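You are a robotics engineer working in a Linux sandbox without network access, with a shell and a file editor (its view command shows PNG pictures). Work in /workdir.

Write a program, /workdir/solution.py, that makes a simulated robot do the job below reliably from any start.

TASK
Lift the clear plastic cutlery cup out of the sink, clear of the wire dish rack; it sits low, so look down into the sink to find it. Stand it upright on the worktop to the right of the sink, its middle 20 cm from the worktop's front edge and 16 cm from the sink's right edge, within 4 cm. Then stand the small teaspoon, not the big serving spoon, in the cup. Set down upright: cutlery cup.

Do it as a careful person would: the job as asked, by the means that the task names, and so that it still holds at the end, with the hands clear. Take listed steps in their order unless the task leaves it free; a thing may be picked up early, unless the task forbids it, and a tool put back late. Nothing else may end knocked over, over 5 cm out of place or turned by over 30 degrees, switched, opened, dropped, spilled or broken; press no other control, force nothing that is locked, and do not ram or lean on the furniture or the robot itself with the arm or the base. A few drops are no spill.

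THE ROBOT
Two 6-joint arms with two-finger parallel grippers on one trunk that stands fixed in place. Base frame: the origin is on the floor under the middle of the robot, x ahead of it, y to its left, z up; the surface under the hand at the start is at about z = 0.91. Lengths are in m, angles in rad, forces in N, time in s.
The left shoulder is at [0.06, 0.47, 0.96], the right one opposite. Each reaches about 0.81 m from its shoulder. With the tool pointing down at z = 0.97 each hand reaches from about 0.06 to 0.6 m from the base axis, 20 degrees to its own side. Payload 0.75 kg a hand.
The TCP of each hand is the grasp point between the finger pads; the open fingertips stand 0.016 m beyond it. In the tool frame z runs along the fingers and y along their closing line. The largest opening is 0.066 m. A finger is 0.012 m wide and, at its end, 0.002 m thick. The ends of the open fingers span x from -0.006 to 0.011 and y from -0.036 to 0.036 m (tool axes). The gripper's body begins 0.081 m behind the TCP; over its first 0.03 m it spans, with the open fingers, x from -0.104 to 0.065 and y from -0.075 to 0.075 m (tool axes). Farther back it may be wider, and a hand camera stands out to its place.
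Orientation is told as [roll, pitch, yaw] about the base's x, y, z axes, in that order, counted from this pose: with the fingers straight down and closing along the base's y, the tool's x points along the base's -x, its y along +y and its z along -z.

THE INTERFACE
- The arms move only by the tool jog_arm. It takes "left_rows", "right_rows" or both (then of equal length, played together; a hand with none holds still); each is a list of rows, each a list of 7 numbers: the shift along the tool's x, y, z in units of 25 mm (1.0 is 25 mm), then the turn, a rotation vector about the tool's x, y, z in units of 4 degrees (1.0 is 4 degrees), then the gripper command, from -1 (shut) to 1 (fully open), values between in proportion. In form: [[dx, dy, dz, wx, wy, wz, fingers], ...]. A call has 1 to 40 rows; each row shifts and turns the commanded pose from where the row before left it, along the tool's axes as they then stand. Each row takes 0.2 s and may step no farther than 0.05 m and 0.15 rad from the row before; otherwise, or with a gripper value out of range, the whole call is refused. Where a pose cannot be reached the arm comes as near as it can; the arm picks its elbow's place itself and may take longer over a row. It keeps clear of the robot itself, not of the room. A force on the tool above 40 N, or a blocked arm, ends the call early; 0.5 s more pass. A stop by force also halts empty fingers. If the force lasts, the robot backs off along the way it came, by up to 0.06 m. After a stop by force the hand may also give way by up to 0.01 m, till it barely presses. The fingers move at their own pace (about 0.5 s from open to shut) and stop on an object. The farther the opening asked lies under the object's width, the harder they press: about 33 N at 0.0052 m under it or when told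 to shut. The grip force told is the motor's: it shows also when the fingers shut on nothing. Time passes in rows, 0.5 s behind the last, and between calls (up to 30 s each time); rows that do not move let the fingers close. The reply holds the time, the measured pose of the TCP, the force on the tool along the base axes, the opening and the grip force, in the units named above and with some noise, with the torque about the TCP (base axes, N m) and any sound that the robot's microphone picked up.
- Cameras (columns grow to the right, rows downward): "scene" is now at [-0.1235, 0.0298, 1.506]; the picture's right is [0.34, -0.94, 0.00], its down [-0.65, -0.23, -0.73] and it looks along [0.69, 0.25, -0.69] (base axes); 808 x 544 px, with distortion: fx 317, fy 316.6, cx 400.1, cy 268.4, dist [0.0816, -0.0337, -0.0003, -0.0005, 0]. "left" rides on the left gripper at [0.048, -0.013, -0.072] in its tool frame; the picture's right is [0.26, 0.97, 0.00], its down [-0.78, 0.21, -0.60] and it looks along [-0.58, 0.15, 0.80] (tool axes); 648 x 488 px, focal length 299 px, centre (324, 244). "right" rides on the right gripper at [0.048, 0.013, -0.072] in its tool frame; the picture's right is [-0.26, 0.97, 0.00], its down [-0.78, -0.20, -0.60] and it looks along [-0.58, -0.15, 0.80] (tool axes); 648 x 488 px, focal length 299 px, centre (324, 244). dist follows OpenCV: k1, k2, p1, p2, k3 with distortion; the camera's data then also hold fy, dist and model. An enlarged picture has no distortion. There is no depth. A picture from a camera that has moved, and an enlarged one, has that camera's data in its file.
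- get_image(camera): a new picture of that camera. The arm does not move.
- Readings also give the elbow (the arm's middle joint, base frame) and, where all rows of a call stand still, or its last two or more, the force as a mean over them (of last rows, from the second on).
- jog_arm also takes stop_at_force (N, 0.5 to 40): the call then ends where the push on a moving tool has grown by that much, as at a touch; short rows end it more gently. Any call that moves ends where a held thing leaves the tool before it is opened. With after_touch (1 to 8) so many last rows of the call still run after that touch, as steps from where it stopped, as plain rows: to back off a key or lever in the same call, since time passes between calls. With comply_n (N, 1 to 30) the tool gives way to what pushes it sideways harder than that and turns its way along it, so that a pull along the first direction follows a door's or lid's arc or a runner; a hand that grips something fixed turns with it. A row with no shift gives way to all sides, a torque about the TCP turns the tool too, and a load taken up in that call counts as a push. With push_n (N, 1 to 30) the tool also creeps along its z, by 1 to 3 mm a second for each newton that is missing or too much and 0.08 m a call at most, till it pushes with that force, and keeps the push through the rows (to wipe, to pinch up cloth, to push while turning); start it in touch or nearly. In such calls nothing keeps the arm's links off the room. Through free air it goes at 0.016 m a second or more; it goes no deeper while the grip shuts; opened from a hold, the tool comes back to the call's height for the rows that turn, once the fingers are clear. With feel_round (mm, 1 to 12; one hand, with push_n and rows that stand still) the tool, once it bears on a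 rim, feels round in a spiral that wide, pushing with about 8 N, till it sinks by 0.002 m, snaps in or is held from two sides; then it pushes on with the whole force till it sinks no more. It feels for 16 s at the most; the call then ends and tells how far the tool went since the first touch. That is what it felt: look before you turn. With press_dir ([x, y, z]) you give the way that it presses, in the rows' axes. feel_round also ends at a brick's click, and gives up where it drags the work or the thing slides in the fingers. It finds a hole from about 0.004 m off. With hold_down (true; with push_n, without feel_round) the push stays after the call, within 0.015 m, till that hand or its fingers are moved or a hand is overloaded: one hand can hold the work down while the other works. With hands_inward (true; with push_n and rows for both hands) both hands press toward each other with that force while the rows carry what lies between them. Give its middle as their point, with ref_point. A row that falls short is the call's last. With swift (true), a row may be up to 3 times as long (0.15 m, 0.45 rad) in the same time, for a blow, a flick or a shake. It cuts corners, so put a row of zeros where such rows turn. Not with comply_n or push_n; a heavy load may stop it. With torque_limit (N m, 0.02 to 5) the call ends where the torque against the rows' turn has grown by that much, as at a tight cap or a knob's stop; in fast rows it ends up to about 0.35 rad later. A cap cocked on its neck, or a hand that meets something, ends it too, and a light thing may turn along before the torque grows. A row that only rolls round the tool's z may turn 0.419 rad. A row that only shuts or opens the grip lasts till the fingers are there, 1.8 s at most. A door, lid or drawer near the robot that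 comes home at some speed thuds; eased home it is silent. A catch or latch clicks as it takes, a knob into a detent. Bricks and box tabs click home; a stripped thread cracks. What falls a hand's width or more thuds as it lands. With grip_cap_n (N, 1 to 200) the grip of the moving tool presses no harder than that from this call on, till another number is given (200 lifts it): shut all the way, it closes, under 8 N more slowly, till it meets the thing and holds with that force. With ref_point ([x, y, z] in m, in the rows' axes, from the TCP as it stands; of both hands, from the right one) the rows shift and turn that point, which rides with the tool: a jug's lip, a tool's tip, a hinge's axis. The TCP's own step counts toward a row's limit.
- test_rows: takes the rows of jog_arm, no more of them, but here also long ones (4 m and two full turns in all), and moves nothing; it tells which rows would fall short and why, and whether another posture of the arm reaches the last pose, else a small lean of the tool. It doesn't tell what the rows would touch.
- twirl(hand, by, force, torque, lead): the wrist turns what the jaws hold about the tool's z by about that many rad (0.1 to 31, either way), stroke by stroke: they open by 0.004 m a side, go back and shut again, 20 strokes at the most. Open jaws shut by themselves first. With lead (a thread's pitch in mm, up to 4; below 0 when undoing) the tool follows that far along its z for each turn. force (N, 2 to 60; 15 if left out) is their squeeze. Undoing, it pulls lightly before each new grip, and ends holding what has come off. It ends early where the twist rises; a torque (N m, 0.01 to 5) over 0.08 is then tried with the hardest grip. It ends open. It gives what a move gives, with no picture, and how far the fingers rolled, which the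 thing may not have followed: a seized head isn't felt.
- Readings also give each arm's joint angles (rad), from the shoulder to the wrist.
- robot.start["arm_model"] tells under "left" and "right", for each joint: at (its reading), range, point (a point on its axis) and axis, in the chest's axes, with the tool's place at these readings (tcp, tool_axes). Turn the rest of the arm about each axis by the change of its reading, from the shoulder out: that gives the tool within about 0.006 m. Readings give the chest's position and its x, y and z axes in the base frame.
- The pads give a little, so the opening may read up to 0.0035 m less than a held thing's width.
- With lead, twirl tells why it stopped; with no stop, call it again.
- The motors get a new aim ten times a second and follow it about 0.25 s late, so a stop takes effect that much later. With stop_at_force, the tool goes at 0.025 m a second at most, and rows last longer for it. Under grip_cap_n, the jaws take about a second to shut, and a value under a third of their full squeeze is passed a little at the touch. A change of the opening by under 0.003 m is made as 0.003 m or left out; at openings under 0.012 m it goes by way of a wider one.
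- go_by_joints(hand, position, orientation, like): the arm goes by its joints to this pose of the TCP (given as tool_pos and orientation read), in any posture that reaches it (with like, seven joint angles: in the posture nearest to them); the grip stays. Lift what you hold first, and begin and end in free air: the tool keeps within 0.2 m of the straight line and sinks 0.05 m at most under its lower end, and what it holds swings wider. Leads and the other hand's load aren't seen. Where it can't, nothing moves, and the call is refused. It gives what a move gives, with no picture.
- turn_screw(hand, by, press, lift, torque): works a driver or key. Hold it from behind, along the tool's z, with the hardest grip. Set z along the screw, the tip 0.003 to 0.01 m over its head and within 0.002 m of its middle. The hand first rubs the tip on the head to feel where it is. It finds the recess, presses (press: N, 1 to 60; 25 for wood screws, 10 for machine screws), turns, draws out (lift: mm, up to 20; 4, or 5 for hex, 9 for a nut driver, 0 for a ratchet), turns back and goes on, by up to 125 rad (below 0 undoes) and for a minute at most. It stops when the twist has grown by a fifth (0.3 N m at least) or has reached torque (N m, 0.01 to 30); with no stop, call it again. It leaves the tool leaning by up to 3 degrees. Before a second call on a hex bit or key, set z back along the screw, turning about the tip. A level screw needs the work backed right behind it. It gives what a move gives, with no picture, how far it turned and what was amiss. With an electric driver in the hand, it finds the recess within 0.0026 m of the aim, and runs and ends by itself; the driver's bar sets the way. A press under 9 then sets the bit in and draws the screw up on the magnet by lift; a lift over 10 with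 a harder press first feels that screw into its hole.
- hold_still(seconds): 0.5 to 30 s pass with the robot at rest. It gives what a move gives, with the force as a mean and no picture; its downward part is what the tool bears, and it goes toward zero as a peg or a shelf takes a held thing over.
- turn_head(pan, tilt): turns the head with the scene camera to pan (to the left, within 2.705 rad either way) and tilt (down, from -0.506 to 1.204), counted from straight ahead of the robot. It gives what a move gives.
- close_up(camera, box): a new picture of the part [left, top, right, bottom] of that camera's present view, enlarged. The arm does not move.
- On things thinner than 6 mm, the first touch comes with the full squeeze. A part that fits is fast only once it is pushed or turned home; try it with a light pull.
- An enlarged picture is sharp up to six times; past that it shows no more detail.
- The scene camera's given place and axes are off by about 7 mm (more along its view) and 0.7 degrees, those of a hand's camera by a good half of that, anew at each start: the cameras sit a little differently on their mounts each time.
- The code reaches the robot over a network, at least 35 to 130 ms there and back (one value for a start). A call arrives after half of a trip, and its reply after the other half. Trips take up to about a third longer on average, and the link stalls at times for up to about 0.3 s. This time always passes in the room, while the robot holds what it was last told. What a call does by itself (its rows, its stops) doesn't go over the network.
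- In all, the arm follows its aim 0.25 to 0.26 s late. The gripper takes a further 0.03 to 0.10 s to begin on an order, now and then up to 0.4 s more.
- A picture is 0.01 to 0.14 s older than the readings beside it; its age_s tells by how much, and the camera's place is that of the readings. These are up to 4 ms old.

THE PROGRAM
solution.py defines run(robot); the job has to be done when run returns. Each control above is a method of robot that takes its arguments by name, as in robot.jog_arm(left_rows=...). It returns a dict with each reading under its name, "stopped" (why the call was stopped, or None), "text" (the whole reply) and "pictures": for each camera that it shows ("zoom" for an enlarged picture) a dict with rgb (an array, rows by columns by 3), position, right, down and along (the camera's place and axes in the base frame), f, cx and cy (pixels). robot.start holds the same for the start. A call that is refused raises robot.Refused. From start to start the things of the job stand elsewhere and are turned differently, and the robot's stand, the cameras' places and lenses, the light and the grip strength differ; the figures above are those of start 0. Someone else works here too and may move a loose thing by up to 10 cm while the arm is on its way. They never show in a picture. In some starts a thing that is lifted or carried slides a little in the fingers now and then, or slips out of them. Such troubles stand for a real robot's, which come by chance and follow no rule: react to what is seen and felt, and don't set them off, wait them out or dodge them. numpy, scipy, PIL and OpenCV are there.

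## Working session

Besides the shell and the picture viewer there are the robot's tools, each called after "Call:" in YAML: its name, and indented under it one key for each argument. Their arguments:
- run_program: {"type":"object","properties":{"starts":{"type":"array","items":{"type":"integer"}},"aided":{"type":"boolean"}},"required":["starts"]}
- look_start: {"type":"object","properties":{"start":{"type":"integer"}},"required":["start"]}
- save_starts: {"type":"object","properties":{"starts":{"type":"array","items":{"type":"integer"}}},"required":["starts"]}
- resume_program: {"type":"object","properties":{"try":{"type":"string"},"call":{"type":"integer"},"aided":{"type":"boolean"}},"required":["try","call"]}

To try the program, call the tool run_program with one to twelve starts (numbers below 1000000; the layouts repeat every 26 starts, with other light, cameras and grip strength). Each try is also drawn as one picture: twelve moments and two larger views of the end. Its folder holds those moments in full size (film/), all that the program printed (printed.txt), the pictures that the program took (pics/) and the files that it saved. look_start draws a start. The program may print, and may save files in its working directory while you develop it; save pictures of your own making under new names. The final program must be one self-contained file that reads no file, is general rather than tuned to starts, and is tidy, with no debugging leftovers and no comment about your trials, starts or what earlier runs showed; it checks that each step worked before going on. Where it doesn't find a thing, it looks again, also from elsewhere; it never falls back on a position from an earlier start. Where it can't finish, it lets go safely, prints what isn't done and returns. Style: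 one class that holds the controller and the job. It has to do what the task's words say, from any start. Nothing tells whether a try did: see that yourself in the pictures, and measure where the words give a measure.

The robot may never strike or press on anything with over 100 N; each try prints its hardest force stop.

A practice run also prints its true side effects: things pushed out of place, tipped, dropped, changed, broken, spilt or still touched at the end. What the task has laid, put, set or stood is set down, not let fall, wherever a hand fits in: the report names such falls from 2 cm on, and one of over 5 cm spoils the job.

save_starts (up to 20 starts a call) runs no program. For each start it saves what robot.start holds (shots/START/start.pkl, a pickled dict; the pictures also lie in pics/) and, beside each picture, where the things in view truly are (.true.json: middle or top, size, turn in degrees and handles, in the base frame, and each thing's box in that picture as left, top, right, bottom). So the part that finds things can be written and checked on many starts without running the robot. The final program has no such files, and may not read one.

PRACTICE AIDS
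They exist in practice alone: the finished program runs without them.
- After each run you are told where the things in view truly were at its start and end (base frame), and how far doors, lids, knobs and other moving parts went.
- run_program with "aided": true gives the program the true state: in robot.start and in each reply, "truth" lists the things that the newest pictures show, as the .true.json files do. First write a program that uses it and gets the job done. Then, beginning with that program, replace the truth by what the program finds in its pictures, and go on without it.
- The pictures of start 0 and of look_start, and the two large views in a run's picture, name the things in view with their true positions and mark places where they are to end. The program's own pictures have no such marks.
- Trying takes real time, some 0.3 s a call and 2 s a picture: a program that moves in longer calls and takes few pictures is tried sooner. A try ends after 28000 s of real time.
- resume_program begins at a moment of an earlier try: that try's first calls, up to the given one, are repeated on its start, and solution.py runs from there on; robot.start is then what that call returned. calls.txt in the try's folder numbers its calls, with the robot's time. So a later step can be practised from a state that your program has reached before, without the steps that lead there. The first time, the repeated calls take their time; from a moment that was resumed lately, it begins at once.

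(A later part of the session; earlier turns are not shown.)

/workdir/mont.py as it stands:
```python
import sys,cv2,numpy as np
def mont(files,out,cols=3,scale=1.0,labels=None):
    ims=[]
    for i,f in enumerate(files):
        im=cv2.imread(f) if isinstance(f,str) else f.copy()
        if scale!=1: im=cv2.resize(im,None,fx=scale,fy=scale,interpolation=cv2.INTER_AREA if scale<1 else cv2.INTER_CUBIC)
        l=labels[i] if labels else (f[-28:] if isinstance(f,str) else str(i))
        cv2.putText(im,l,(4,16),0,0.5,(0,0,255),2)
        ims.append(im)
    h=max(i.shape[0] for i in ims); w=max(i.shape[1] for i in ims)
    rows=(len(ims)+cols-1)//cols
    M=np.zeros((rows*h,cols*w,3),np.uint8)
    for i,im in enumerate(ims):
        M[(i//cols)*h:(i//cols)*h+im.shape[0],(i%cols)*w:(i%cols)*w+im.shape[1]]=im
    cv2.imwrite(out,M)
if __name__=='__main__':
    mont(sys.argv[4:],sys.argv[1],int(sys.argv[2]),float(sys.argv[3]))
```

```bash
cd /workdir; mkdir -p src
cat > src/10_geometry.py <<'E'
import itertools
from types import SimpleNamespace as Record

import cv2
import numpy as np
from scipy import ndimage
from scipy.optimize import least_squares
from scipy.spatial.transform import Rotation

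HANDS = ("left", "right")
X, Y, Z = np.eye(3)
TOOL_DOWN = np.diag([-1.0, 1.0, -1.0])
JOINTS = [0, 1, 3, 4, 5, 6]
TOP = 0.91
SAG = np.radians([0.0, 1.2, 0.35, 0.0, 0.0, 0.0])
FRICTION = np.radians([0.17, 0.95, 0.38, 0.15, 0.28, 0.18])
OPEN, SHUT = 0.066, 0.0


# ---------------------------------------------------------------- geometry

def norm(v):
    return np.linalg.norm(v, axis=-1)


def unit(v):
    return v / np.maximum(norm(v), 1e-12)[..., None]


def apply(R, v):
    return np.einsum("...ij,...j->...i", R, v)


def transposed(R):
    return np.swapaxes(R, -1, -2)


def turn(axis, angle):
    """Rotation matrices about a unit axis, for any array of angles."""
    K = np.cross(np.eye(3), axis)
    angle = np.asarray(angle, float)[..., None, None]
    return np.eye(3) + np.sin(angle) * K + (1 - np.cos(angle)) * (K @ K)


def from_rotvec(v):
    return Rotation.from_rotvec(v).as_matrix()


def to_rotvec(R):
    return Rotation.from_matrix(R).as_rotvec()


def heading(v):
    return np.arctan2(v[..., 1], v[..., 0])


def wrapped(angle):
    return (angle + np.pi) % (2 * np.pi) - np.pi


def leaning(azimuth, tilt):
    """Tool axes with the fingers tilted from straight down toward an azimuth."""
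    return turn(Z, azimuth) @ turn(Y, -np.asarray(tilt)) @ TOOL_DOWN


def between(start, end, count):
    """Evenly spaced poses from one pose to another, without the first."""
    t = np.arange(1, count + 1)[:, None] / count
    return start[0] + t * (end[0] - start[0]), start[1] @ from_rotvec(t * to_rotvec(start[1].T @ end[1]))


# -------------------------------------------------------------- kinematics

def read_arm(model, chest):
    """Link lengths, joint senses and ranges of one arm."""
    points, at = np.array(model["point"]) + chest, model["at"]
    upper = points[3] - points[1]
    return Record(shoulder=points[1], sense=np.sign(model["axis"][0][2]), upper=norm(upper),
                  crank=np.arccos(upper[2] / norm(upper)) - at[1], fore=norm(points[5] - points[3]),
                  hand=norm(np.array(model["tcp"]) + chest - points[5]), range=np.array(model["range"])[JOINTS])


def forward(arm, q):
    """TCP, tool axes and elbow at joint angles q."""
    q = np.moveaxis(np.asarray(q), -1, 0)
    waist = turn(Z, arm.sense * q[0])
    fore = waist @ turn(Y, q[1] + q[2])
    R = fore @ turn(Z, arm.sense * q[3]) @ turn(Y, q[4]) @ turn(Z, arm.sense * q[5])
    elbow = arm.shoulder + arm.upper * (waist @ turn(Y, q[1] + arm.crank))[..., 2]
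    return elbow + arm.fore * fore[..., 2] + arm.hand * R[..., 2], R, elbow


def inverse(arm, p, R):
    """Joint angles for a pose, elbow up and wrist bent down; NaN out of reach."""
    w = p - arm.hand * R[..., 2] - arm.shoulder
    d = norm(w)
    with np.errstate(invalid="ignore"):
        lift = np.arccos((arm.upper ** 2 + d ** 2 - arm.fore ** 2) / (2 * arm.upper * d))
        drop = np.arccos((arm.fore ** 2 + d ** 2 - arm.upper ** 2) / (2 * arm.fore * d))
    slope = np.arccos(w[..., 2] / d)
    shoulder = slope - lift - arm.crank
    W = transposed(turn(Z, heading(w)) @ turn(Y, slope + drop)) @ R
    roll = wrapped(2 * heading(W[..., 2])) / 2
    V = turn(Z, -roll) @ W
    return np.stack([arm.sense * heading(w), shoulder, slope + drop - shoulder, arm.sense * roll,
                     np.arctan2(V[..., 0, 2], V[..., 2, 2]),
                     arm.sense * np.arctan2(V[..., 1, 0], V[..., 1, 1])], -1)


def nearest_wrist(q, like):
    """Of the two wrist postures that give the same pose, the one nearer to `like`."""
    other = q.copy()
    other[..., [3, 5]] = wrapped(q[..., [3, 5]] + np.pi)
    other[..., 4] *= -1
    return np.where((norm(other - like) < norm(q - like))[..., None], other, q)
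E
cat > src/50_control.py <<'E'


class CutleryJob:
    """Controller for the two arms, and the job."""

    def __init__(self, robot):
        self.robot = robot
        self.state = robot.start
        chest = np.array(robot.start["chest position"])
        self.arm = {h: read_arm(robot.start["arm_model"][h], chest) for h in HANDS}
        self.side = {h: np.zeros(6) for h in HANDS}
        self.opening = {h: OPEN for h in HANDS}
        self.offset = {h: np.zeros(6) for h in HANDS}

    # ------------------------------------------------------------- motion

    def joints(self, hand):
        """True joint angles: the readings plus the calibrated offsets."""
        return np.array(self.state[hand + "_joint angles"])[JOINTS] + self.offset[hand]

    def pose(self, hand):
        return forward(self.arm[hand], self.joints(hand))[:2]

    def rows_for(self, hand, path):
        """Rows that take the joints along a path, leading each joint by its friction."""
        side, aim = self.side[hand], self.joints(hand)
        commands = [aim + side * FRICTION]
        for q in path:
            moving = ((q - aim) * side > 0) | (np.abs(q - aim) > 0.002)
            side, aim = np.where(moving, np.sign(q - aim), side), np.where(moving, q, aim)
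            commands.append(aim + side * FRICTION)
        self.side[hand] = side
        poses = list(zip(*forward(self.arm[hand], np.array(commands) - SAG - self.offset[hand])[:2]))
        rows, last = [], poses[0]
        for pose in poses[1:]:
            count = int(max(norm(pose[0] - last[0]) / 0.048, norm(to_rotvec(last[1].T @ pose[1])) / 0.145)) + 1
            for p, R in zip(*between(last, pose, count)):
                shift, swing = last[1].T @ (p - last[0]), to_rotvec(last[1].T @ R)
                rows.append([*(shift / 0.025).tolist(), *(swing / np.radians(4)).tolist(), self.grip_value(hand)])
                last = p, R
        return rows

    def grip_value(self, hand):
        return float(2 * self.opening[hand] / OPEN - 1)

    def follow(self, hand, path):
        """Play a joint path; False if the robot ended it early."""
        rows = self.rows_for(hand, path)
        for first in range(0, len(rows), 40):
            self.state = self.robot.jog_arm(**{hand + "_rows": rows[first:first + 40]})
            if self.state["stopped"]:
                return False
        return True

    def line_path(self, hand, start, p, R, step):
        """Joint path from the joint angles `start` along a straight line to a pose."""
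        arm = self.arm[hand]
        here = forward(arm, start)[:2]
        count = int(max(norm(p - here[0]), 0.25 * norm(to_rotvec(here[1].T @ R))) / step) + 1
        path = [start]
        for q in inverse(arm, *between(here, (p, R), count)):
            path.append(nearest_wrist(q, path[-1]))
        return np.array(path[1:])

    def move(self, hand, p, R, step=0.025, within=None):
        """Straight move, trimmed afterwards until the TCP is `within` that distance."""
        for _ in range(5 if within else 1):
            path = self.line_path(hand, self.joints(hand), p, R, step)
            if np.isnan(path).any() or not self.follow(hand, path):
                return False
            if within and norm(self.pose(hand)[0] - p) < within:
                break
        return True

    def grip(self, hand, opening):
        self.opening[hand] = opening
        self.state = self.robot.jog_arm(**{hand + "_rows": [[0.0] * 6 + [self.grip_value(hand)]] * 2})
        return self.state[hand + "_opening"]
E
cat > e4.py <<'E'

import pickle
def truth(r,name):
    for t in r.get('truth',[]):
        if t['name']==name and 'centre' in t: return t
def run(robot):
    np.set_printoptions(suppress=True,linewidth=200)
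    j=CutleryJob(robot); d=np.radians; log=[]
    st=np.array(truth(robot.start,'cutlery cup')['centre'])-[0.468,0.162,0.709]
    def mv(h,p,R,**k):
        t=j.state['time_s'];p=np.array(p);ok=j.move(h,p,R,**k);pm,Rm=j.pose(h)
        print(h,p.round(3),ok,j.state['stopped'],((pm-p)*1e3).round(1),np.degrees(to_rotvec(Rm@R.T)).round(1),round(j.state['time_s']-t,1),round(norm(np.array(j.state[h+'_ft_force']))))
    def pic(c,box=None):
        r=robot.close_up(camera=c,box=box) if box else robot.get_image(camera=c)
        log.append((c,list(r['pictures'].values())[0],dict(j.state,pictures=None,truth=r.get('truth'))))
    mv('left',[0.3,0.47,1.16],leaning(0,0),step=0.04);mv('right',[0.3,-0.47,1.16],leaning(0,0),step=0.04)
    robot.turn_head(pan=0.0,tilt=0.8)
    pic('scene'); c=log[-1][1]
    for P in ([0.45,-0.17,0.91],):
        v=np.array(P)+st-c['position'];u=c['f']*(v@c['right'])/(v@c['along'])+c['cx'];w=c['f']*(v@c['down'])/(v@c['along'])+c['cy']
        pic('scene',[int(u-150),int(w-101),int(u+150),int(w+101)])
    for h,sg,poses in (('left',-1,[([0.33,0.12,1.08],-65,10),([0.36,0.10,1.03],-90,30),([0.33,0.22,1.05],-130,10),([0.38,0.14,1.10],-20,-5),([0.43,0.2,0.98],-10,-22)]),
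                       ('right',1,[([0.36,-0.3,1.12],20,-15),([0.38,-0.2,1.06],80,10),([0.38,-0.28,1.08],-40,0),([0.37,-0.18,1.09],40,40),([0.40,-0.25,1.12],10,-20)])):
        for p,az,t in poses:
            p=np.array(p)+st*[0.7,0.7,0]
            mv(h,p,leaning(d(az),d(t)),step=0.035); j.state=robot.hold_still(seconds=0.5); pic(h)
        mv(h,p+[0.003,-0.002,0.004],leaning(d(az),d(t)),within=0.001)
        mv(h,p+[0.003,-0.002,0.1],leaning(d(az),d(t)))
        mv(h,[0.3,-sg*0.47,1.16],leaning(0,0),step=0.04)
    pickle.dump((dict(robot.start,pictures=None),st,log),open('log.pkl','wb'))
E
cat src/10_geometry.py src/50_control.py e4.py > solution.py
python3 - <<'E'
exec(open('/workdir/src/10_geometry.py').read())
import pickle
for s in (0,3,7):
  d=pickle.load(open(f'/workdir/shots/{s}/start.pkl','rb'))
  for h in HANDS:
    a=read_arm(d['arm_model'][h],np.array(d['chest position']));q=np.array(d[h+'_joint angles'])[JOINTS];p,R,e=forward(a,q)
    print((p-d[h+'_tool_pos']).round(4),(inverse(a,p,R)-q).round(5),a.upper,a.crank,a.fore,a.hand)
q=np.random.uniform(-1,1,(5,6))+[0,0,1.5,0,0,0];p,R,e=forward(a,q);print((nearest_wrist(inverse(a,p,R),q)-q).round(6))
E
```

```text
[-0.0004  0.0002  0.0003] [ 0. -0.  0.  0. -0.  0.] 0.30583699906976586 0.19595908023006256 0.29997729914111837 0.19981326282306686
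[ 0.0003 -0.0002  0.0001] [ 0.  0. -0.  0.  0.  0.] 0.3058379636343403 0.19580530141686925 0.2999912998738463 0.19971572296642043
[0.0002 0.0003 0.0001] [ 0. -0. -0. -0.  0.  0.] 0.3058230043669051 0.19591316850381088 0.3000021666588426 0.199709263680982
[ 0.0845  0.0001 -0.0003] [ 0.  0. -0.  0. -0.  0.] 0.30585318373363385 0.47417651369515856 0.2999736821789538 0.19980585577004492
[-0.0003 -0.0002 -0.0004] [-0.  0. -0. -0.  0. -0.] 0.3058748927257679 0.19591016182828375 0.2999918332221729 0.19981744168115076
[ 0.0004 -0.0002  0.0002] [ 0.  0. -0.  0.  0.  0.] 0.30592247383937 0.19596063410398423 0.29997173200153376 0.1997180262269783
[[ 0.  0.  0.  0. -0. -0.]
 [ 0. -0.  0.  0. -0.  0.]
 [ 0. -0.  0. -0.  0.  0.]
 [ 0.  0. -0. -0.  0.  0.]
 [ 0.  0. -0.  0.  0. -0.]]
```

Call:
run_program:
  starts: [4,6,10]
  aided: true

```text
start 4: the program ran to its end; ended at 51 s after 44 calls; force stops 0; side effects: none; picture: runs/006_start4/film.png
truly, at the start (base frame, m): cutlery cup middle [0.468, 0.162, 0.709], turned -95.0 degrees; teaspoon middle [0.381, -0.114, 0.917], turned -146.0 degrees; cutlery cup top [0.471, 0.169, 0.66], turned -90.0 degrees; dishwasher power button middle [0.292, -0.205, 0.771], slid to -0.0 (shut 0.0, open 0.002); dishwasher program dial middle [0.283, -0.265, 0.777], turned to 0.0 degrees (shut 0.0, open 240.0); green mug middle [0.601, -0.246, 0.955], turned -120.0 degrees
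truly, at the end (base frame, m): cutlery cup middle [0.468, 0.162, 0.709], turned -95.0 degrees; right worktop top [0.58, -0.63, 0.91], turned -90.0 degrees; teaspoon middle [0.381, -0.114, 0.917], turned -146.0 degrees; cutlery cup top [0.471, 0.169, 0.66], turned -90.0 degrees; dishwasher start button middle [0.292, -0.545, 0.771], slid to -0.0 (shut 0.0, open 0.002); cream bowl middle [0.64, -0.41, 0.932], turned -90.0 degrees; dishwasher program dial middle [0.283, -0.265, 0.777], turned to 0.0 degrees (shut 0.0, open 240.0); green mug middle [0.601, -0.246, 0.955], turned -120.0 degrees
truly, parts that move: dishwasher power button slides from 0 (shut) to 2 (open) mm: -0 at the start, -0 to -0 on the way, -0 at the end; dishwasher program dial turns from 0 (shut) to 240 (open) degrees: 0 at the start, 0 to 0 on the way, 0 at the end; dishwasher start button slides from 0 (shut) to 2 (open) mm: -0 at the start, -0 to -0 on the way, -0 at the end
left [0.3  0.47 1.16] True None [-2.  -3.1  0.1] [ 0.3 -0.5  0. ] 2.2 14
right [ 0.3  -0.47  1.16] True None [-0.6 -1.  -0.2] [-0.5  0.3  0. ] 2.4 15
left [0.33 0.12 1.08] True None [ 4.7  0.8 -2.4] [0.  0.3 0.1] 4.1 16
left [0.36 0.1  1.03] True None [-1.6  2.4  1.5] [ 0.5 -0.2  0.2] 1.6 6
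left [0.33 0.22 1.05] True None [ 1.2 -2.   1.2] [-0.2 -0.1  0.3] 1.9 17
left [0.38 0.14 1.1 ] True None [-1.3  1.2 -0.9] [-0.   0.1 -0.4] 3.4 26
left [0.43 0.2  0.98] True None [ 0.8 -0.5  1.3] [-0.1 -0.5 -0. ] 1.6 7
left [0.433 0.198 0.984] True None [0.1 0.  0.3] [-0.   0.1  0.2] 1.5 25
left [0.433 0.198 1.08 ] False None [  0.1   0.  -95.7] [-0.   0.1  0.2] 0.0 25
left [0.3  0.47 1.16] True None [-1.7  0.3  0.6] [-0.1 -0.3 -0.3] 2.4 7
right [ 0.36 -0.3   1.12] True None [-1.9  1.6  0. ] [-0.1  0.2 -0.1] 1.7 22
right [ 0.38 -0.2   1.06] True None [ 1.1 -1.8 -0.9] [ 0.2  0.  -0.1] 2.5 9
right [ 0.38 -0.28  1.08] True None [-1.  -0.   2.5] [-0.1 -0.1  0.6] 3.8 11
right [ 0.37 -0.18  1.09] True None [-0.7  0.3  1.4] [-0.  -0.1 -0.5] 3.0 17
right [ 0.4  -0.25  1.12] True None [ 0.5  2.4 -5.6] [ 1.1 -2.2  1.1] 2.7 31
right [ 0.403 -0.252  1.124] True None [ -1.6   1.7 -10.5] [ 0.7 -1.8  0.2] 4.0 18
right [ 0.403 -0.252  1.22 ] False None [  -1.6    1.7 -106.5] [ 0.7 -1.8  0.2] 0.0 18
right [ 0.3  -0.47  1.16] True None [-6.1  0.8  4.9] [ 0.1 -0.9  0.3] 1.9 16

start 6: the program ran to its end; ended at 52 s after 41 calls; force stops 0; side effects: none; picture: runs/006_start6/film.png
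truly, at the start (base frame, m): cutlery cup middle [0.468, 0.062, 0.709], turned -95.0 degrees; right worktop top [0.58, -0.73, 0.91], turned -90.0 degrees; teaspoon middle [0.447, -0.249, 0.917], turned 154.0 degrees; green mug middle [0.601, -0.346, 0.955], turned -120.0 degrees; dishwasher power button middle [0.292, -0.305, 0.771], slid to -0.0 (shut 0.0, open 0.002); dishwasher program dial middle [0.283, -0.365, 0.777], turned to 0.0 degrees (shut 0.0, open 240.0)
truly, at the end (base frame, m): cutlery cup middle [0.468, 0.062, 0.709], turned -95.0 degrees; right worktop top [0.58, -0.73, 0.91], turned -90.0 degrees; teaspoon middle [0.447, -0.249, 0.917], turned 154.0 degrees; cutlery cup top [0.471, 0.069, 0.66], turned -90.0 degrees; green mug middle [0.601, -0.346, 0.955], turned -120.0 degrees; dishwasher program dial middle [0.283, -0.365, 0.777], turned to 0.0 degrees (shut 0.0, open 240.0); cream bowl middle [0.64, -0.51, 0.932], turned -90.0 degrees; dishwasher power button middle [0.292, -0.305, 0.771], slid to -0.0 (shut 0.0, open 0.002); dishwasher start button middle [0.292, -0.645, 0.771], slid to -0.0 (shut 0.0, open 0.002)
truly, parts that move: dishwasher power button slides from 0 (shut) to 2 (open) mm: -0 at the start, -0 to -0 on the way, -0 at the end; dishwasher program dial turns from 0 (shut) to 240 (open) degrees: 0 at the start, 0 to 0 on the way, 0 at the end; dishwasher start button slides from 0 (shut) to 2 (open) mm: -0 at the start, -0 to -0 on the way, -0 at the end
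left [0.3  0.47 1.16] True None [-3.2 -0.3  2.8] [ 0.5 -0.7 -0.1] 2.8 10
right [ 0.3  -0.47  1.16] True None [-1.9  2.1  2.4] [-0.4 -0.6  0.1] 2.2 13
left [0.33 0.05 1.08] True None [-0.  -1.1 -2.6] [-0.   1.1 -0.1] 4.8 28
left [0.36 0.03 1.03] True None [ 2.4  1.5 -5.1] [ 0.6 -0.   0.4] 1.7 12
left [0.33 0.15 1.05] True None [ 0.3 -0.   4.4] [-0.5 -0.1 -0.1] 2.1 21
left [0.38 0.07 1.1 ] False None [-50.2  80.5 -46.3] [ -17.2   -4.8 -109.7] 0.0 19
left [0.43 0.13 0.98] True None [-0.6 -0.3 -1.5] [-0.2  0.2 -0.1] 4.1 31
left [0.433 0.128 0.984] False None [-3.5  1.6 -5.2] [-0.1  0.1  0.1] 0.0 28
left [0.433 0.128 1.08 ] False None [  -3.5    1.6 -101.2] [-0.1  0.1  0.1] 0.0 28
left [0.3  0.47 1.16] True None [-4.  -3.7  2.7] [-0.  -0.6 -0.1] 3.0 9
right [ 0.36 -0.37  1.12] True None [ 2.1  0.5 -2.5] [-0.3  0.5  0. ] 1.5 21
right [ 0.38 -0.27  1.06] True None [ 0.9 -0.3  1.9] [-0.3 -0.5 -0.4] 2.5 19
right [ 0.38 -0.35  1.08] True None [ 0.6 -1.3 -1.8] [-0.3  0.2  0.1] 4.0 18
right [ 0.37 -0.25  1.09] True None [-1.6 -1.1  4.1] [ 0.1 -0.2 -0.2] 3.1 15
right [ 0.4  -0.32  1.12] True None [ 1.1  1.2 -5. ] [-0.4  0.5  0.3] 2.7 24
right [ 0.403 -0.322  1.124] True None [-1.1 -1.1 -0.3] [ 0.4 -0.4 -0.1] 4.3 5
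right [ 0.403 -0.322  1.22 ] False None [ -1.1  -1.1 -96.3] [ 0.4 -0.4 -0.1] 0.0 5
right [ 0.3  -0.47  1.16] True None [-6.3  0.7 14. ] [ 0.2 -2.3  0.2] 1.6 16

start 10: the program ran to its end; ended at 44 s after 39 calls; force stops 0; side effects: none; picture: runs/006_start10/film.png
truly, at the start (base frame, m): cutlery cup middle [0.568, 0.362, 0.709], turned -95.0 degrees; right worktop top [0.68, -0.43, 0.91], turned -90.0 degrees; teaspoon middle [0.512, -0.11, 0.917], turned 15.0 degrees; dishwasher program dial middle [0.383, -0.065, 0.777], turned to 0.0 degrees (shut 0.0, open 240.0); dishwasher power button middle [0.392, -0.005, 0.771], slid to -0.0 (shut 0.0, open 0.002); green mug middle [0.701, -0.046, 0.955], turned -120.0 degrees
truly, at the end (base frame, m): cutlery cup middle [0.568, 0.362, 0.709], turned -95.0 degrees; right worktop top [0.68, -0.43, 0.91], turned -90.0 degrees; teaspoon middle [0.512, -0.11, 0.917], turned 15.0 degrees; cutlery cup top [0.571, 0.369, 0.66], turned -90.0 degrees; dishwasher start button middle [0.392, -0.345, 0.771], slid to -0.0 (shut 0.0, open 0.002); serving spoon middle [0.47, -0.758, 0.916], turned -90.0 degrees
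truly, parts that move: dishwasher program dial turns from 0 (shut) to 240 (open) degrees: 0 at the start, 0 to 0 on the way, 0 at the end; dishwasher power button slides from 0 (shut) to 2 (open) mm: -0 at the start, -0 to -0 on the way, -0 at the end; dishwasher start button slides from 0 (shut) to 2 (open) mm: -0 at the start, -0 to -0 on the way, -0 at the end
left [0.3  0.47 1.16] True None [-4.5 -1.7 -1.4] [ 0.2 -0.1 -0.3] 1.4 11
right [ 0.3  -0.47  1.16] True None [-3.8  3.4  1.7] [-0.2 -0.4  0.2] 3.1 8
left [0.4  0.26 1.08] True None [ 7.   2.7 -4.7] [0.3 1.  0.4] 3.9 17
left [0.43 0.24 1.03] True None [-1.4  1.4  1.3] [ 0.3 -0.6 -0.2] 1.7 7
left [0.4  0.36 1.05] True None [ 0.1 -4.   1.8] [-0.1 -0.2  0.2] 1.9 17
left [0.45 0.28 1.1 ] True None [-0.1  0.6 -3.6] [-0.1  0.7 -0.1] 3.5 27
left [0.5  0.34 0.98] True None [-2.3 -1.6  1.2] [-0.2 -0.1  0.1] 1.7 29
left [0.503 0.338 0.984] True None [1.7 0.8 1.1] [-0.3 -0.4  0.3] 4.2 34
left [0.503 0.338 1.08 ] False None [  1.7   0.8 -94.9] [-0.3 -0.4  0.3] 0.0 34
left [0.3  0.47 1.16] True None [-3.8  0.7  6.7] [ 0.1 -0.7 -0.4] 2.2 10
right [ 0.43 -0.16  1.12] False None [-135.4 -308.6   45.8] [  2.7 -16.  -19.9] 0.0 4
right [ 0.45 -0.06  1.06] False None [-155.4 -408.6  105.8] [ -6.3   7.2 -79.9] 0.0 4
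right [ 0.45 -0.14  1.08] True None [  1.3  -3.3 -11.2] [-0.2  1.8  0.2] 2.9 28
right [ 0.44 -0.04  1.09] True None [ 2.9 -0.1 -3.3] [-0.4  0.1 -0.3] 3.3 25
right [ 0.47 -0.11  1.12] False None [-28.1  70.1 -35. ] [ 25.2 -54.6  27.2] 0.0 23
right [ 0.473 -0.112  1.124] False None [-30.9  72.4 -38.7] [ 25.2 -54.7  27.2] 0.0 23
right [ 0.473 -0.112  1.22 ] False None [ -30.9   72.4 -134.7] [ 25.2 -54.7  27.2] 0.0 23
right [ 0.3  -0.47  1.16] True None [-2.7  0.4  4.7] [ 0.3 -1.2  0.2] 3.1 8
```

```bash
cd /workdir; python3 - <<'E'
import pickle,numpy as np
from mont import mont
ims=[]
for s in (4,6,10):
    S,st,log=pickle.load(open(f'runs/006_start{s}/log.pkl','rb'))
    for k in (0,1,3,8): ims.append(log[k][1]['rgb'][...,::-1].copy())
    print([l[2]['right_joint angles'] for l in log[-1:]], log[1][1]['rgb'].shape)
mont(ims,'v/a.png',4,0.6)
m,out=pickle.load(open('runs/005_start0/log.pkl','rb'))
for k in (36,42,43,44,46): print(out[k][1]['left_joint angles'],out[k][1]['stopped'],out[k][1]['text'].split('\n')[0], [k for k in out[k][1] if not k.startswith(('left_','right_'))])
E
```

```text
[[0.524, 0.429, 0.0, 0.812, 0.134, 2.187, 0.391]] (545, 808, 3)
[[0.38, 0.332, 0.0, 0.977, 0.08, 2.19, 0.239]] (545, 808, 3)
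[[0.888, 0.318, 0.0, 1.21, -0.155, 0.937, 0.239]] (545, 808, 3)
[0.325, 0.14, 0.0, 1.19, 0.138, 2.183, 0.375] None time_s: 36.1 ['stopped', 'text', 'time_s', 'chest position', 'chest axes', 'head pan, tilt', 'truth', 'pictures']
[0.325, 0.103, 0.0, 1.182, 0.133, 2.182, 0.38] None time_s: 40.7 ['stopped', 'text', 'time_s', "left joints allow a turn about the tool's z of", 'chest position', 'chest axes', 'head pan, tilt', 'truth', 'pictures']
[0.335, 0.11, 0.0, 1.197, 0.12, 2.189, 0.389] None time_s: 41.4 ['stopped', 'text', 'time_s', "left joints allow a turn about the tool's z of", 'chest position', 'chest axes', 'head pan, tilt', 'truth', 'pictures']
[0.34, 0.115, 0.0, 1.204, 0.115, 2.19, 0.393] None time_s: 42.3 ['stopped', 'text', 'time_s', "left joints allow a turn about the tool's z of", 'chest position', 'chest axes', 'head pan, tilt', 'truth', 'pictures']
[0.351, 0.12, 0.0, 1.234, 0.108, 2.19, 0.412] None time_s: 43.8 ['stopped', 'text', 'time_s', 'left hand out of reach, approached as far as the arm can', "left joints allow a turn about the tool's z of", 'chest position', 'chest axes', 'head pan, tilt', 'truth', 'pictures']
```

View /workdir/v/a.png

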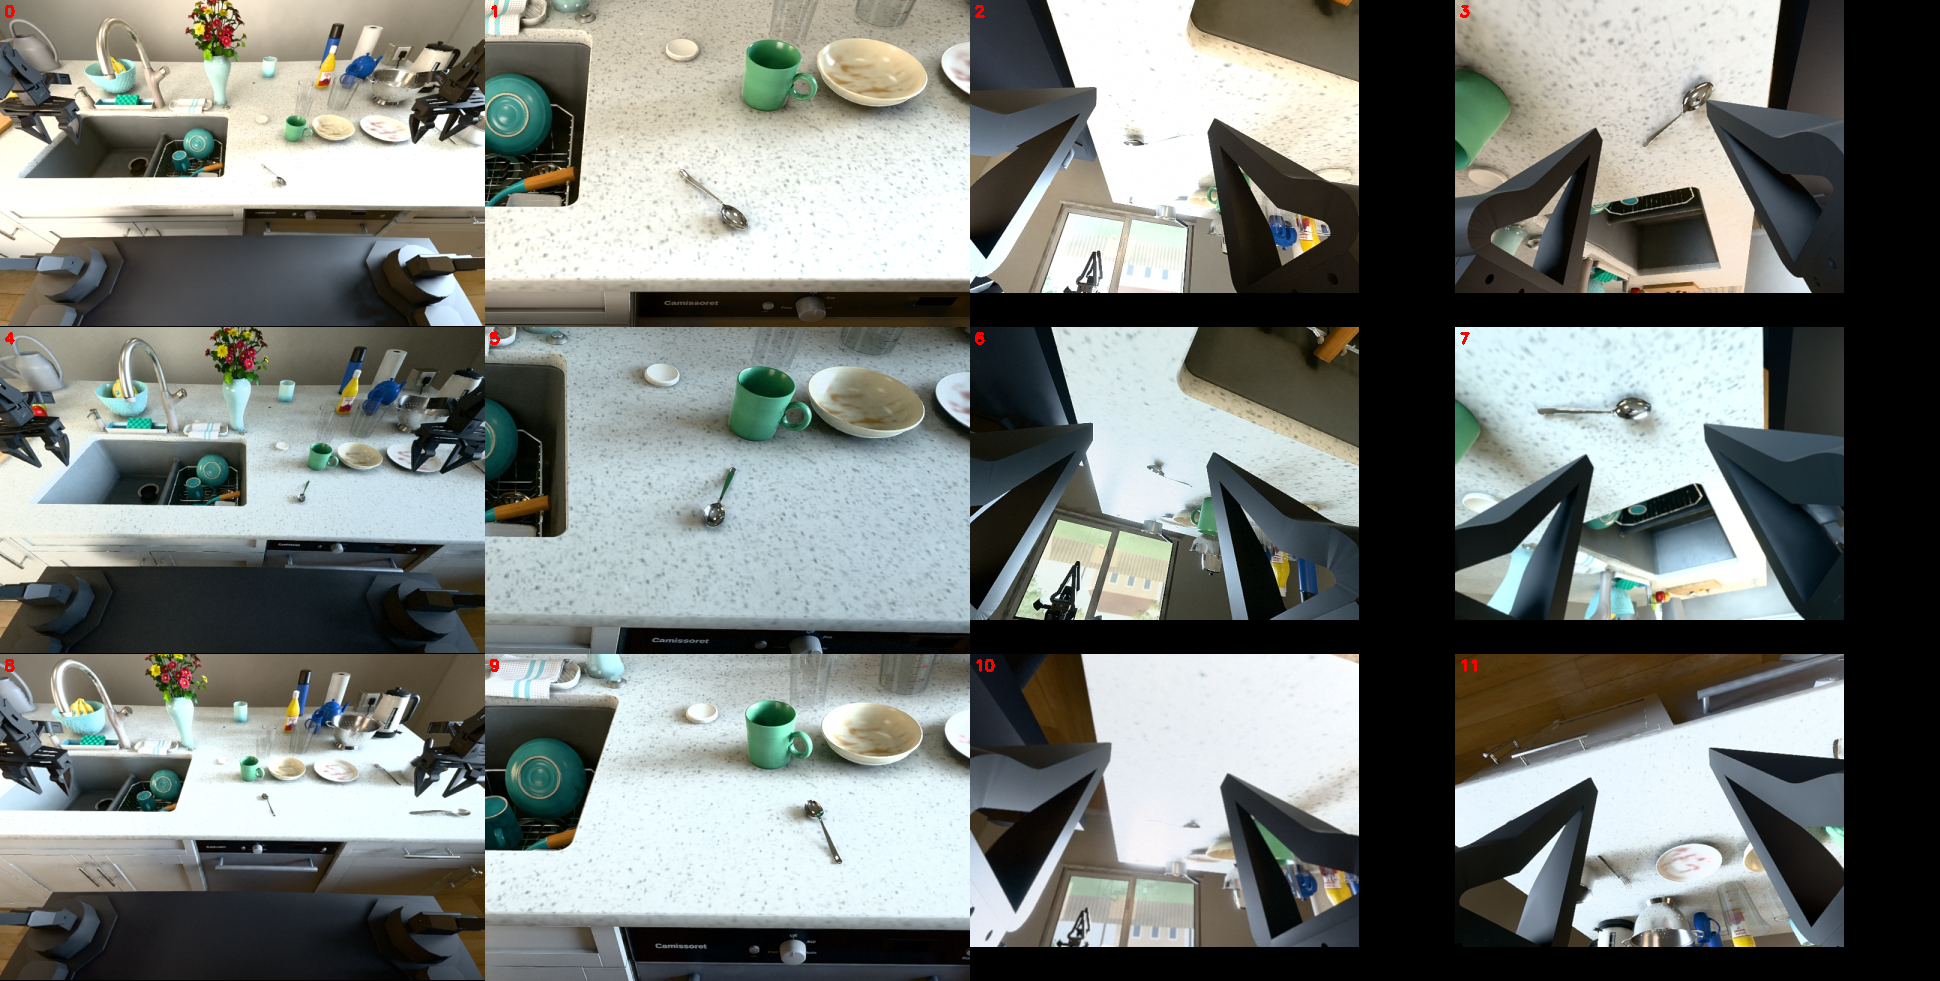

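```bash
cd /workdir; python3 - <<'E'
s=open('src/10_geometry.py').read()
s=s.replace('''    return Record(shoulder=points[1], sense=np.sign(model["axis"][0][2]), upper=norm(upper),
                  crank=np.arccos(upper[2] / norm(upper)) - at[1], fore=norm(points[5] - points[3]),
''','''    lean = np.arctan2(np.cross(Z, upper) @ model["axis"][1], upper[2])
    return Record(shoulder=points[1], sense=np.sign(model["axis"][0][2]), upper=norm(upper),
                  crank=lean - at[1], fore=norm(points[5] - points[3]),
''')
open('src/10_geometry.py','w').write(s)
E
cat > src/20_camera.py <<'E'


# ----------------------------------------------------------------- cameras

def make_view(picture, camera, q):
    """A picture with its camera as read (read_*) and as calibrated (pos, R)."""
    axes = from_rotvec(to_rotvec(np.array([picture["right"], picture["down"], picture["along"]]).T))
    position = np.array(picture["position"], float)
    return Record(camera=camera, q=q, rgb=np.asarray(picture["rgb"]), dist=picture.get("dist"),
                  f=np.array([picture["f"], picture.get("fy") or picture["f"]]),
                  centre=np.array([picture["cx"], picture["cy"]]) - 0.5,
                  read_pos=position, read_R=axes, pos=position, R=axes)


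def project(view, points):
    """Pixels of base-frame points."""
    local = (points - view.pos) @ view.R
    n = local[..., :2] / np.maximum(local[..., 2:], 1e-4)
    if view.dist is not None:
        r2 = np.minimum((n ** 2).sum(-1, keepdims=True), 2.6)
        n = n * (1 + r2 * (view.dist[0] + r2 * (view.dist[1] + r2 * view.dist[4])))
    return n * view.f + view.centre


def in_picture(view, pixels, border=1):
    return ((pixels >= border) & (pixels <= np.array(view.rgb.shape[1::-1]) - 1 - border)).all(-1)


def sample(image, pixels):
    """Bilinear image values at an array of pixels."""
    flat = np.clip(pixels, -1e4, 1e4).reshape(-1, 2).astype(np.float32)
    padded = np.pad(flat, ((0, -len(flat) % 1024), (0, 0))).reshape(-1, 1024, 2)
    values = cv2.remap(image, padded, None, cv2.INTER_LINEAR, borderMode=cv2.BORDER_REPLICATE)
    return values.reshape(-1, *image.shape[2:])[:len(flat)].reshape(pixels.shape[:-1] + image.shape[2:])


def plane_grid(origin, axes, low, high, step):
    """Points of a rectangle that spans low..high along the first two axes."""
    a, b = np.meshgrid(np.arange(low[0], high[0], step), np.arange(low[1], high[1], step), indexing="ij")
    return origin + a[..., None] * axes[:, 0] + b[..., None] * axes[:, 1]


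def rectify(view, grid):
    """The picture as seen on a grid of points, and which of them it covers."""
    pixels = project(view, grid)
    return sample(view.rgb, pixels).astype(np.float32), in_picture(view, pixels)


def on_plane(pos, rays, height):
    return pos + rays * ((height - pos[..., 2:]) / rays[..., 2:])


def blur(image, sigma):
    return cv2.GaussianBlur(image, (0, 0), sigma)


def masked_blur(image, mask, sigma):
    weight = mask.astype(np.float32).reshape(mask.shape + (1,) * (image.ndim - 2))
    return blur(image * weight, sigma) / (blur(weight, sigma).reshape(weight.shape) + 1e-6)


# ------------------------------------------------------------- the worktop

def find_sink_corner(view):
    """Frame at the sink's front right corner: bright worktop outside, dark basin inside."""
    step, length, band = 0.005, 56, 8
    kernel = np.zeros((length + band, length + band), np.float32)
    kernel[:band, band:] = kernel[band:, :band] = 1
    kernel[band:2 * band, band:] = kernel[band:, band:2 * band] = -1
    best = None
    for yaw in np.radians(np.arange(-15, 16, 2.5)):
        grid = plane_grid(TOP * Z, turn(Z, yaw), (0.15, -0.6), (1.0, 1.0), step)
        colour, seen = rectify(view, grid)
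        score = cv2.matchTemplate(colour.mean(-1), kernel, cv2.TM_CCOEFF_NORMED, mask=np.abs(kernel))
        contrast = cv2.matchTemplate(colour.mean(-1), kernel, cv2.TM_CCORR) / (kernel > 0).sum()
        score = np.where((contrast > 25) & seen[band:1 - length, band:1 - length], np.nan_to_num(score), 0)
        i, j = np.unravel_index(score.argmax(), score.shape)
        if best is None or score[i, j] > best.score:
            best = Record(score=score[i, j], origin=grid[i + band, j + band], axes=turn(Z, yaw))
    return best if best.score > 0.6 else None


def trace_edge(view, origin, bright, along, span, reach):
    """Points on a straight border whose bright side lies toward `bright`."""
    grid = plane_grid(origin, np.array([along, bright]).T, (span[0], reach[0]), (span[1], reach[1]), 0.001)
    colour, seen = rectify(view, grid)
    grey = cv2.GaussianBlur(colour.mean(-1), (0, 0), sigmaX=1.0, sigmaY=3.0)
    inside = ndimage.minimum_filter1d(grey, 24, axis=1)
    rise = np.zeros_like(grey)
    rise[:, 2:-15] = np.minimum(grey[:, 4:-13], inside[:, 17:]) - grey[:, :-17]
    rise *= ndimage.minimum_filter1d(seen, 30, axis=1)
    rows = np.arange(0, len(grid), 4)
    rows = rows[rise[rows].max(1) > 20]
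    return grid[rows, rise[rows].argmax(1)]


def fit_line(points, along):
    """A point on the line that most of the points share, and its direction; None if none is."""
    if len(points) < 12:
        return None
    pairs = np.random.default_rng(0).integers(len(points), size=(300, 2))
    ways = unit(points[pairs[:, 0]] - points[pairs[:, 1]])
    close = norm(np.cross(points - points[pairs[:, :1]], ways[:, None])) < 0.002
    close &= (np.abs(ways @ along) > 0.99)[:, None]
    chosen = points[close[close.sum(1).argmax()]]
    if len(chosen) < 12:
        return None
    way = np.linalg.svd(chosen - chosen.mean(0))[2][0]
    return chosen.mean(0), way * np.sign(way @ along)


# -------------------------------------------------------- self-calibration

def speckles(view, grid, allowed):
    """Features of the worktop's pattern: their camera rays, rough places and descriptors."""
    colour, seen = rectify(view, grid)
    grey = colour.mean(-1)
    offsets = grid - view.pos
    fineness = norm(offsets) ** 1.5 / np.sqrt(view.pos[2] - TOP) / view.f[0]
    usable = seen & allowed & (fineness < 0.002)
    if usable.sum() < 3000:
        return None
    usable &= ndimage.minimum_filter(blur(grey, 2.0) > 0.55 * np.percentile(grey[usable], 80), 11)
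    detail = masked_blur(grey, usable, 0.7) - masked_blur(grey, usable, 6.0)
    detail /= np.sqrt(masked_blur(detail ** 2, usable, 25.0)) + 0.7
    image = np.clip(128 + 32 * detail * usable, 0, 255).astype(np.uint8)
    sift = cv2.SIFT_create(2500)
    places = {(round(k.pt[0], 1), round(k.pt[1], 1)) for k in sift.detect(image, usable.astype(np.uint8))
              if k.size < 9}
    if len(places) < 20:
        return None
    keys, words = sift.compute(image, [cv2.KeyPoint(u, v, 5.0, 0) for u, v in sorted(places)])
    cells = np.array([k.pt for k in keys])
    points = grid[0, 0] + cells[:, 1:] * (grid[1, 0] - grid[0, 0]) + cells[:, :1] * (grid[0, 1] - grid[0, 0])
    return Record(rays=unit((points - view.pos) @ view.R), words=unit(words - words.mean(0)))


def match_speckles(a, b):
    """Rays of two views that meet the same specks of the worktop."""
    places = [on_plane(v.pos, v.specks.rays @ v.R.T, TOP)[:, :2].astype(np.float32) for v in (a, b)]
    alike = a.specks.words @ b.specks.words.T
    for axis in (0, 1):
        alike[np.abs(places[0][:, axis, None] - places[1][:, axis]) > 0.07] = -1
    j = alike.argmax(1)
    i = np.flatnonzero((alike.argmax(0)[j] == np.arange(len(j))) & (alike.max(1) > 0.62))
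    if len(i) < 15:
        return None
    _, agree = cv2.findHomography(places[0][i], places[1][j[i]], cv2.RANSAC, 0.001, maxIters=4000)
    if agree is None or agree.sum() < 15:
        return None
    i = i[agree[:, 0] > 0]
    i = i[np.linspace(0, len(i) - 1, min(len(i), 40)).astype(int)]
    return a.specks.rays[i], b.specks.rays[j[i]]


def fingertip_corners(view):
    """Pixels of the four corners of the open fingertips, in the order of TIP_CORNERS."""
    grey = cv2.cvtColor(view.rgb, cv2.COLOR_RGB2GRAY)
    mirrored = view.camera == "left"
    grey = grey[:, ::-1] if mirrored else grey
    corners = []
    for (u0, u1, v0, v1), ways in (((150, 290, 160, 270), (-77, -10)), ((380, 520, 115, 225), (-132, 165))):
        patch = cv2.resize(grey[v0:v1, u0:u1], None, fx=3, fy=3, interpolation=cv2.INTER_CUBIC)
        dark = cv2.threshold(patch, 0, 1, cv2.THRESH_BINARY_INV | cv2.THRESH_OTSU)[1]
        labels, _ = ndimage.label(dark)
        v, u = np.nonzero(labels == np.bincount(labels[dark > 0], minlength=1).argmax())
        for way in np.radians(ways):
            out = u * np.cos(way) + v * np.sin(way)
            tip = out > out.max() - 1
            corners.append([(u[tip].mean() - 1) / 3 + u0, (v[tip].mean() - 1) / 3 + v0])
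    corners = np.array(corners)
    if mirrored:
        corners = corners[[2, 3, 0, 1]] * [-1, 1] + [grey.shape[1] - 1, 0]
    return corners


def mount_shift(view, p, R):
    """How far the hand camera sits off its told place, from the fingertips; None if unclear."""
    seen, tips = fingertip_corners(view), p + TIP_CORNERS @ R.T
    fit = least_squares(lambda shift: (project(view, tips - R @ shift) - seen).ravel(), np.zeros(3))
    return fit.x if np.abs(fit.fun).max() < 2.0 and norm(fit.x) < 0.016 else None
E
cat >> src/10_geometry.py <<'E'
E
python3 - <<'E'
s=open('/workdir/src/10_geometry.py').read()
s=s.replace('OPEN, SHUT = 0.066, 0.0\n','''OPEN, SHUT = 0.066, 0.0
TIP_CORNERS = np.array([[x, y, 0.016] for y in (-0.033, 0.033) for x in (0.0085, -0.001)])
''')
open('/workdir/src/10_geometry.py','w').write(s)
E
cat > t1.py <<'E'
exec(open('src/10_geometry.py').read());exec(open('src/20_camera.py').read())
import pickle,time
np.set_printoptions(suppress=True,linewidth=200,precision=4)
for s in (4,6,10):
    S,st,log=pickle.load(open(f'runs/006_start{s}/log.pkl','rb'))
    V=[make_view(p,c,np.array(r[c+'_joint angles'])[JOINTS] if c!='scene' else None) for c,p,r in log]
    t=time.time();c=find_sink_corner(V[0]);print(s,c.score,c.origin-st,np.degrees(heading(c.axes[:,0])),time.time()-t)
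    u,v=c.axes[:,0],c.axes[:,1]
    for k in range(len(V)):
        out=[]
        for l in (fit_line(trace_edge(V[k],c.origin,-v,u,(0.04,0.34),(-0.04,0.05)),u),fit_line(trace_edge(V[k],c.origin,-u,v,(0.04,0.34),(-0.04,0.05)),v),fit_line(trace_edge(V[k],c.origin,u,v,(-0.5,0.1),(-0.2,-0.03)),v)):
            out.append(None if l is None else ((l[0]-st)[:2].round(3),np.degrees(heading(l[1])).round(1)))
        print(k,V[k].camera,out)
    grid=plane_grid(c.origin,c.axes,(-0.12,-0.55),(0.35,0.4),0.001);loc=(grid-c.origin)@c.axes;allowed=(loc[...,0]<-0.01)|(loc[...,1]<-0.01)
    t=time.time()
    for w in V[1:]: w.specks=speckles(w,grid,allowed)
    print([None if w.specks is None else len(w.specks.rays) for w in V[1:]],time.time()-t)
    for i in range(1,len(V)):
        print(V[i].camera,[0 if V[i].specks is None or V[j].specks is None or (m:=match_speckles(V[i],V[j])) is None else len(m[0]) for j in range(1,i)],end=' ')
        if V[i].camera!='scene':
            a=read_arm(S['arm_model'][V[i].camera],np.array(S['chest position']));print(mount_shift(V[i],*forward(a,V[i].q)[:2]))
    print(time.time()-t)
E
python3 t1.py
```

```text
4 0.92942685 [0.37  0.065 0.91 ] 0.0 0.1855173110961914
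0 scene [(array([0.56 , 0.064]), np.float64(-0.2)), (array([0.367, 0.283]), np.float64(89.9)), (array([ 0.229, -0.193]), np.float64(90.0))]
1 scene [(array([0.56 , 0.064]), np.float64(-0.1)), (array([0.367, 0.164]), np.float64(89.0)), (array([ 0.229, -0.167]), np.float64(90.0))]
2 left [(array([0.438, 0.073]), np.float64(-1.0)), (array([0.364, 0.139]), np.float64(90.8)), (array([ 0.313, -0.227]), np.float64(91.7))]
3 left [(array([0.47 , 0.084]), np.float64(0.6)), None, (array([ 0.247, -0.212]), np.float64(89.9))]
4 left [(array([0.458, 0.091]), np.float64(-0.4)), (array([0.368, 0.169]), np.float64(90.4)), (array([ 0.245, -0.097]), np.float64(89.2))]
5 left [(array([0.56 , 0.066]), np.float64(-0.5)), (array([0.369, 0.251]), np.float64(89.7)), None]
6 left [(array([0.567, 0.081]), np.float64(-0.1)), (array([0.376, 0.239]), np.float64(89.5)), None]
7 right [None, None, (array([ 0.263, -0.199]), np.float64(85.9))]
8 right [(array([0.553, 0.095]), np.float64(-6.9)), (array([0.405, 0.189]), np.float64(85.5)), (array([0.316, 0.085]), np.float64(97.7))]
9 right [None, None, (array([ 0.248, -0.371]), np.float64(85.9))]
10 right [(array([0.678, 0.098]), np.float64(-9.0)), (array([0.407, 0.189]), np.float64(88.0)), None]
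11 right [None, None, None]
[1665, 278, 437, 427, 837, 90, 1785, 1342, 1361, 1029, 1830] 1.9347386360168457
scene [] left [40] None
left [40, 40] None
left [40, 40, 40] None
left [40, 40, 40, 40] None
left [0, 0, 0, 0, 35] None
right [40, 0, 0, 0, 0, 0] [ 0.0058  0.0003 -0.0061]
right [40, 36, 40, 25, 40, 0, 40] None
right [40, 0, 0, 0, 0, 0, 40, 40] [ 0.0058  0.0006 -0.006 ]
right [40, 40, 29, 23, 40, 0, 40, 40, 40] None
right [40, 0, 20, 0, 40, 0, 40, 40, 40, 40] [ 0.0058  0.0003 -0.0062]
2.39521861076355
6 0.9327612 [0.37  0.075 0.91 ] 0.0 0.1874537467956543
0 scene [(array([0.56 , 0.073]), np.float64(-0.8)), (array([0.368, 0.295]), np.float64(88.7)), (array([ 0.224, -0.191]), np.float64(88.9))]
1 scene [(array([0.56 , 0.073]), np.float64(-0.8)), (array([0.388, 0.157]), np.float64(85.1)), (array([ 0.224, -0.174]), np.float64(88.9))]
2 left [(array([0.627, 0.09 ]), np.float64(-2.7)), (array([0.381, 0.171]), np.float64(86.8)), (array([ 0.31 , -0.217]), np.float64(92.1))]
3 left [(array([0.502, 0.085]), np.float64(-6.4)), None, (array([ 0.249, -0.187]), np.float64(88.1))]
4 left [(array([0.46 , 0.107]), np.float64(-6.0)), (array([0.372, 0.191]), np.float64(86.8)), (array([ 0.25 , -0.036]), np.float64(88.2))]
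5 left [(array([0.46 , 0.107]), np.float64(-5.9)), (array([0.372, 0.193]), np.float64(86.8)), (array([ 0.25 , -0.037]), np.float64(88.2))]
6 left [None, (array([0.384, 0.263]), np.float64(88.1)), None]
7 right [(array([0.555, 0.053]), np.float64(3.0)), None, (array([ 0.255, -0.189]), np.float64(91.9))]
8 right [(array([0.515, 0.06 ]), np.float64(4.9)), (array([0.358, 0.265]), np.float64(92.9)), (array([0.318, 0.111]), np.float64(97.8))]
9 right [None, None, (array([ 0.256, -0.351]), np.float64(91.1))]
10 right [(array([0.56 , 0.056]), np.float64(4.7)), (array([0.358, 0.191]), np.float64(93.4)), None]
11 right [None, None, (array([ 0.261, -0.375]), np.float64(89.3))]
[1679, 807, 778, 531, 502, 107, 1758, 1070, 1188, 853, 1844] 1.7821309566497803
scene [] left [40] None
left [40, 40] None
left [40, 40, 40] None
left [40, 40, 40, 40] None
left [0, 0, 0, 0, 0] None
right [40, 33, 25, 0, 0, 0] [0.0014 0.0014 0.0001]
right [40, 40, 40, 40, 40, 0, 40] [ 0.0018  0.0021 -0.0002]
right [40, 0, 0, 0, 0, 0, 40, 40] [0.0007 0.0017 0.0004]
right [40, 40, 40, 40, 40, 0, 40, 40, 40] None
right [40, 40, 40, 0, 0, 0, 40, 40, 40, 40] None
2.1799190044403076
10 0.95539546 [0.38 0.07 0.91] 0.0 0.16707968711853027
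0 scene [(array([0.57 , 0.065]), np.float64(-0.6)), (array([0.376, 0.26 ]), np.float64(89.5)), (array([ 0.228, -0.234]), np.float64(89.4))]
1 scene [(array([0.57 , 0.065]), np.float64(-0.7)), (array([0.375, 0.148]), np.float64(89.9)), (array([ 0.228, -0.232]), np.float64(89.4))]
2 left [(array([0.611, 0.052]), np.float64(6.2)), (array([0.409, 0.142]), np.float64(91.3)), (array([ 0.316, -0.248]), np.float64(96.3))]
3 left [None, None, (array([ 0.249, -0.229]), np.float64(89.8))]
4 left [(array([0.442, 0.085]), np.float64(2.2)), (array([0.368, 0.134]), np.float64(92.6)), (array([ 0.248, -0.132]), np.float64(89.9))]
5 left [(array([0.57 , 0.071]), np.float64(0.5)), (array([0.36 , 0.224]), np.float64(91.0)), None]
6 left [(array([0.53 , 0.085]), np.float64(1.5)), (array([0.366, 0.214]), np.float64(90.8)), None]
7 right [None, None, None]
8 right [None, None, None]
9 right [None, None, (array([ 0.257, -0.386]), np.float64(88.2))]
10 right [(array([0.572, 0.065]), np.float64(2.9)), (array([0.366, 0.206]), np.float64(90.9)), None]
11 right [(array([0.572, 0.065]), np.float64(2.9)), (array([0.366, 0.206]), np.float64(90.8)), None]
[1708, 1171, 1025, 572, 1149, 267, 141, 110, 486, 764, 750] 1.7069311141967773
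scene [] left [40] [-0.0014 -0.0016 -0.0018]
left [40, 40] None
left [40, 40, 40] None
left [40, 40, 40, 40] None
left [40, 17, 0, 28, 40] None
right [40, 0, 0, 0, 0, 0] [-0.0001  0.0003 -0.0009]
right [40, 0, 0, 0, 0, 0, 40] [-0.0002  0.0002 -0.0009]
right [40, 0, 0, 0, 0, 0, 40, 40] None
right [40, 40, 40, 40, 40, 0, 0, 0, 40] None
right [40, 40, 40, 40, 40, 0, 0, 0, 40, 40] None
1.9483363628387451
```

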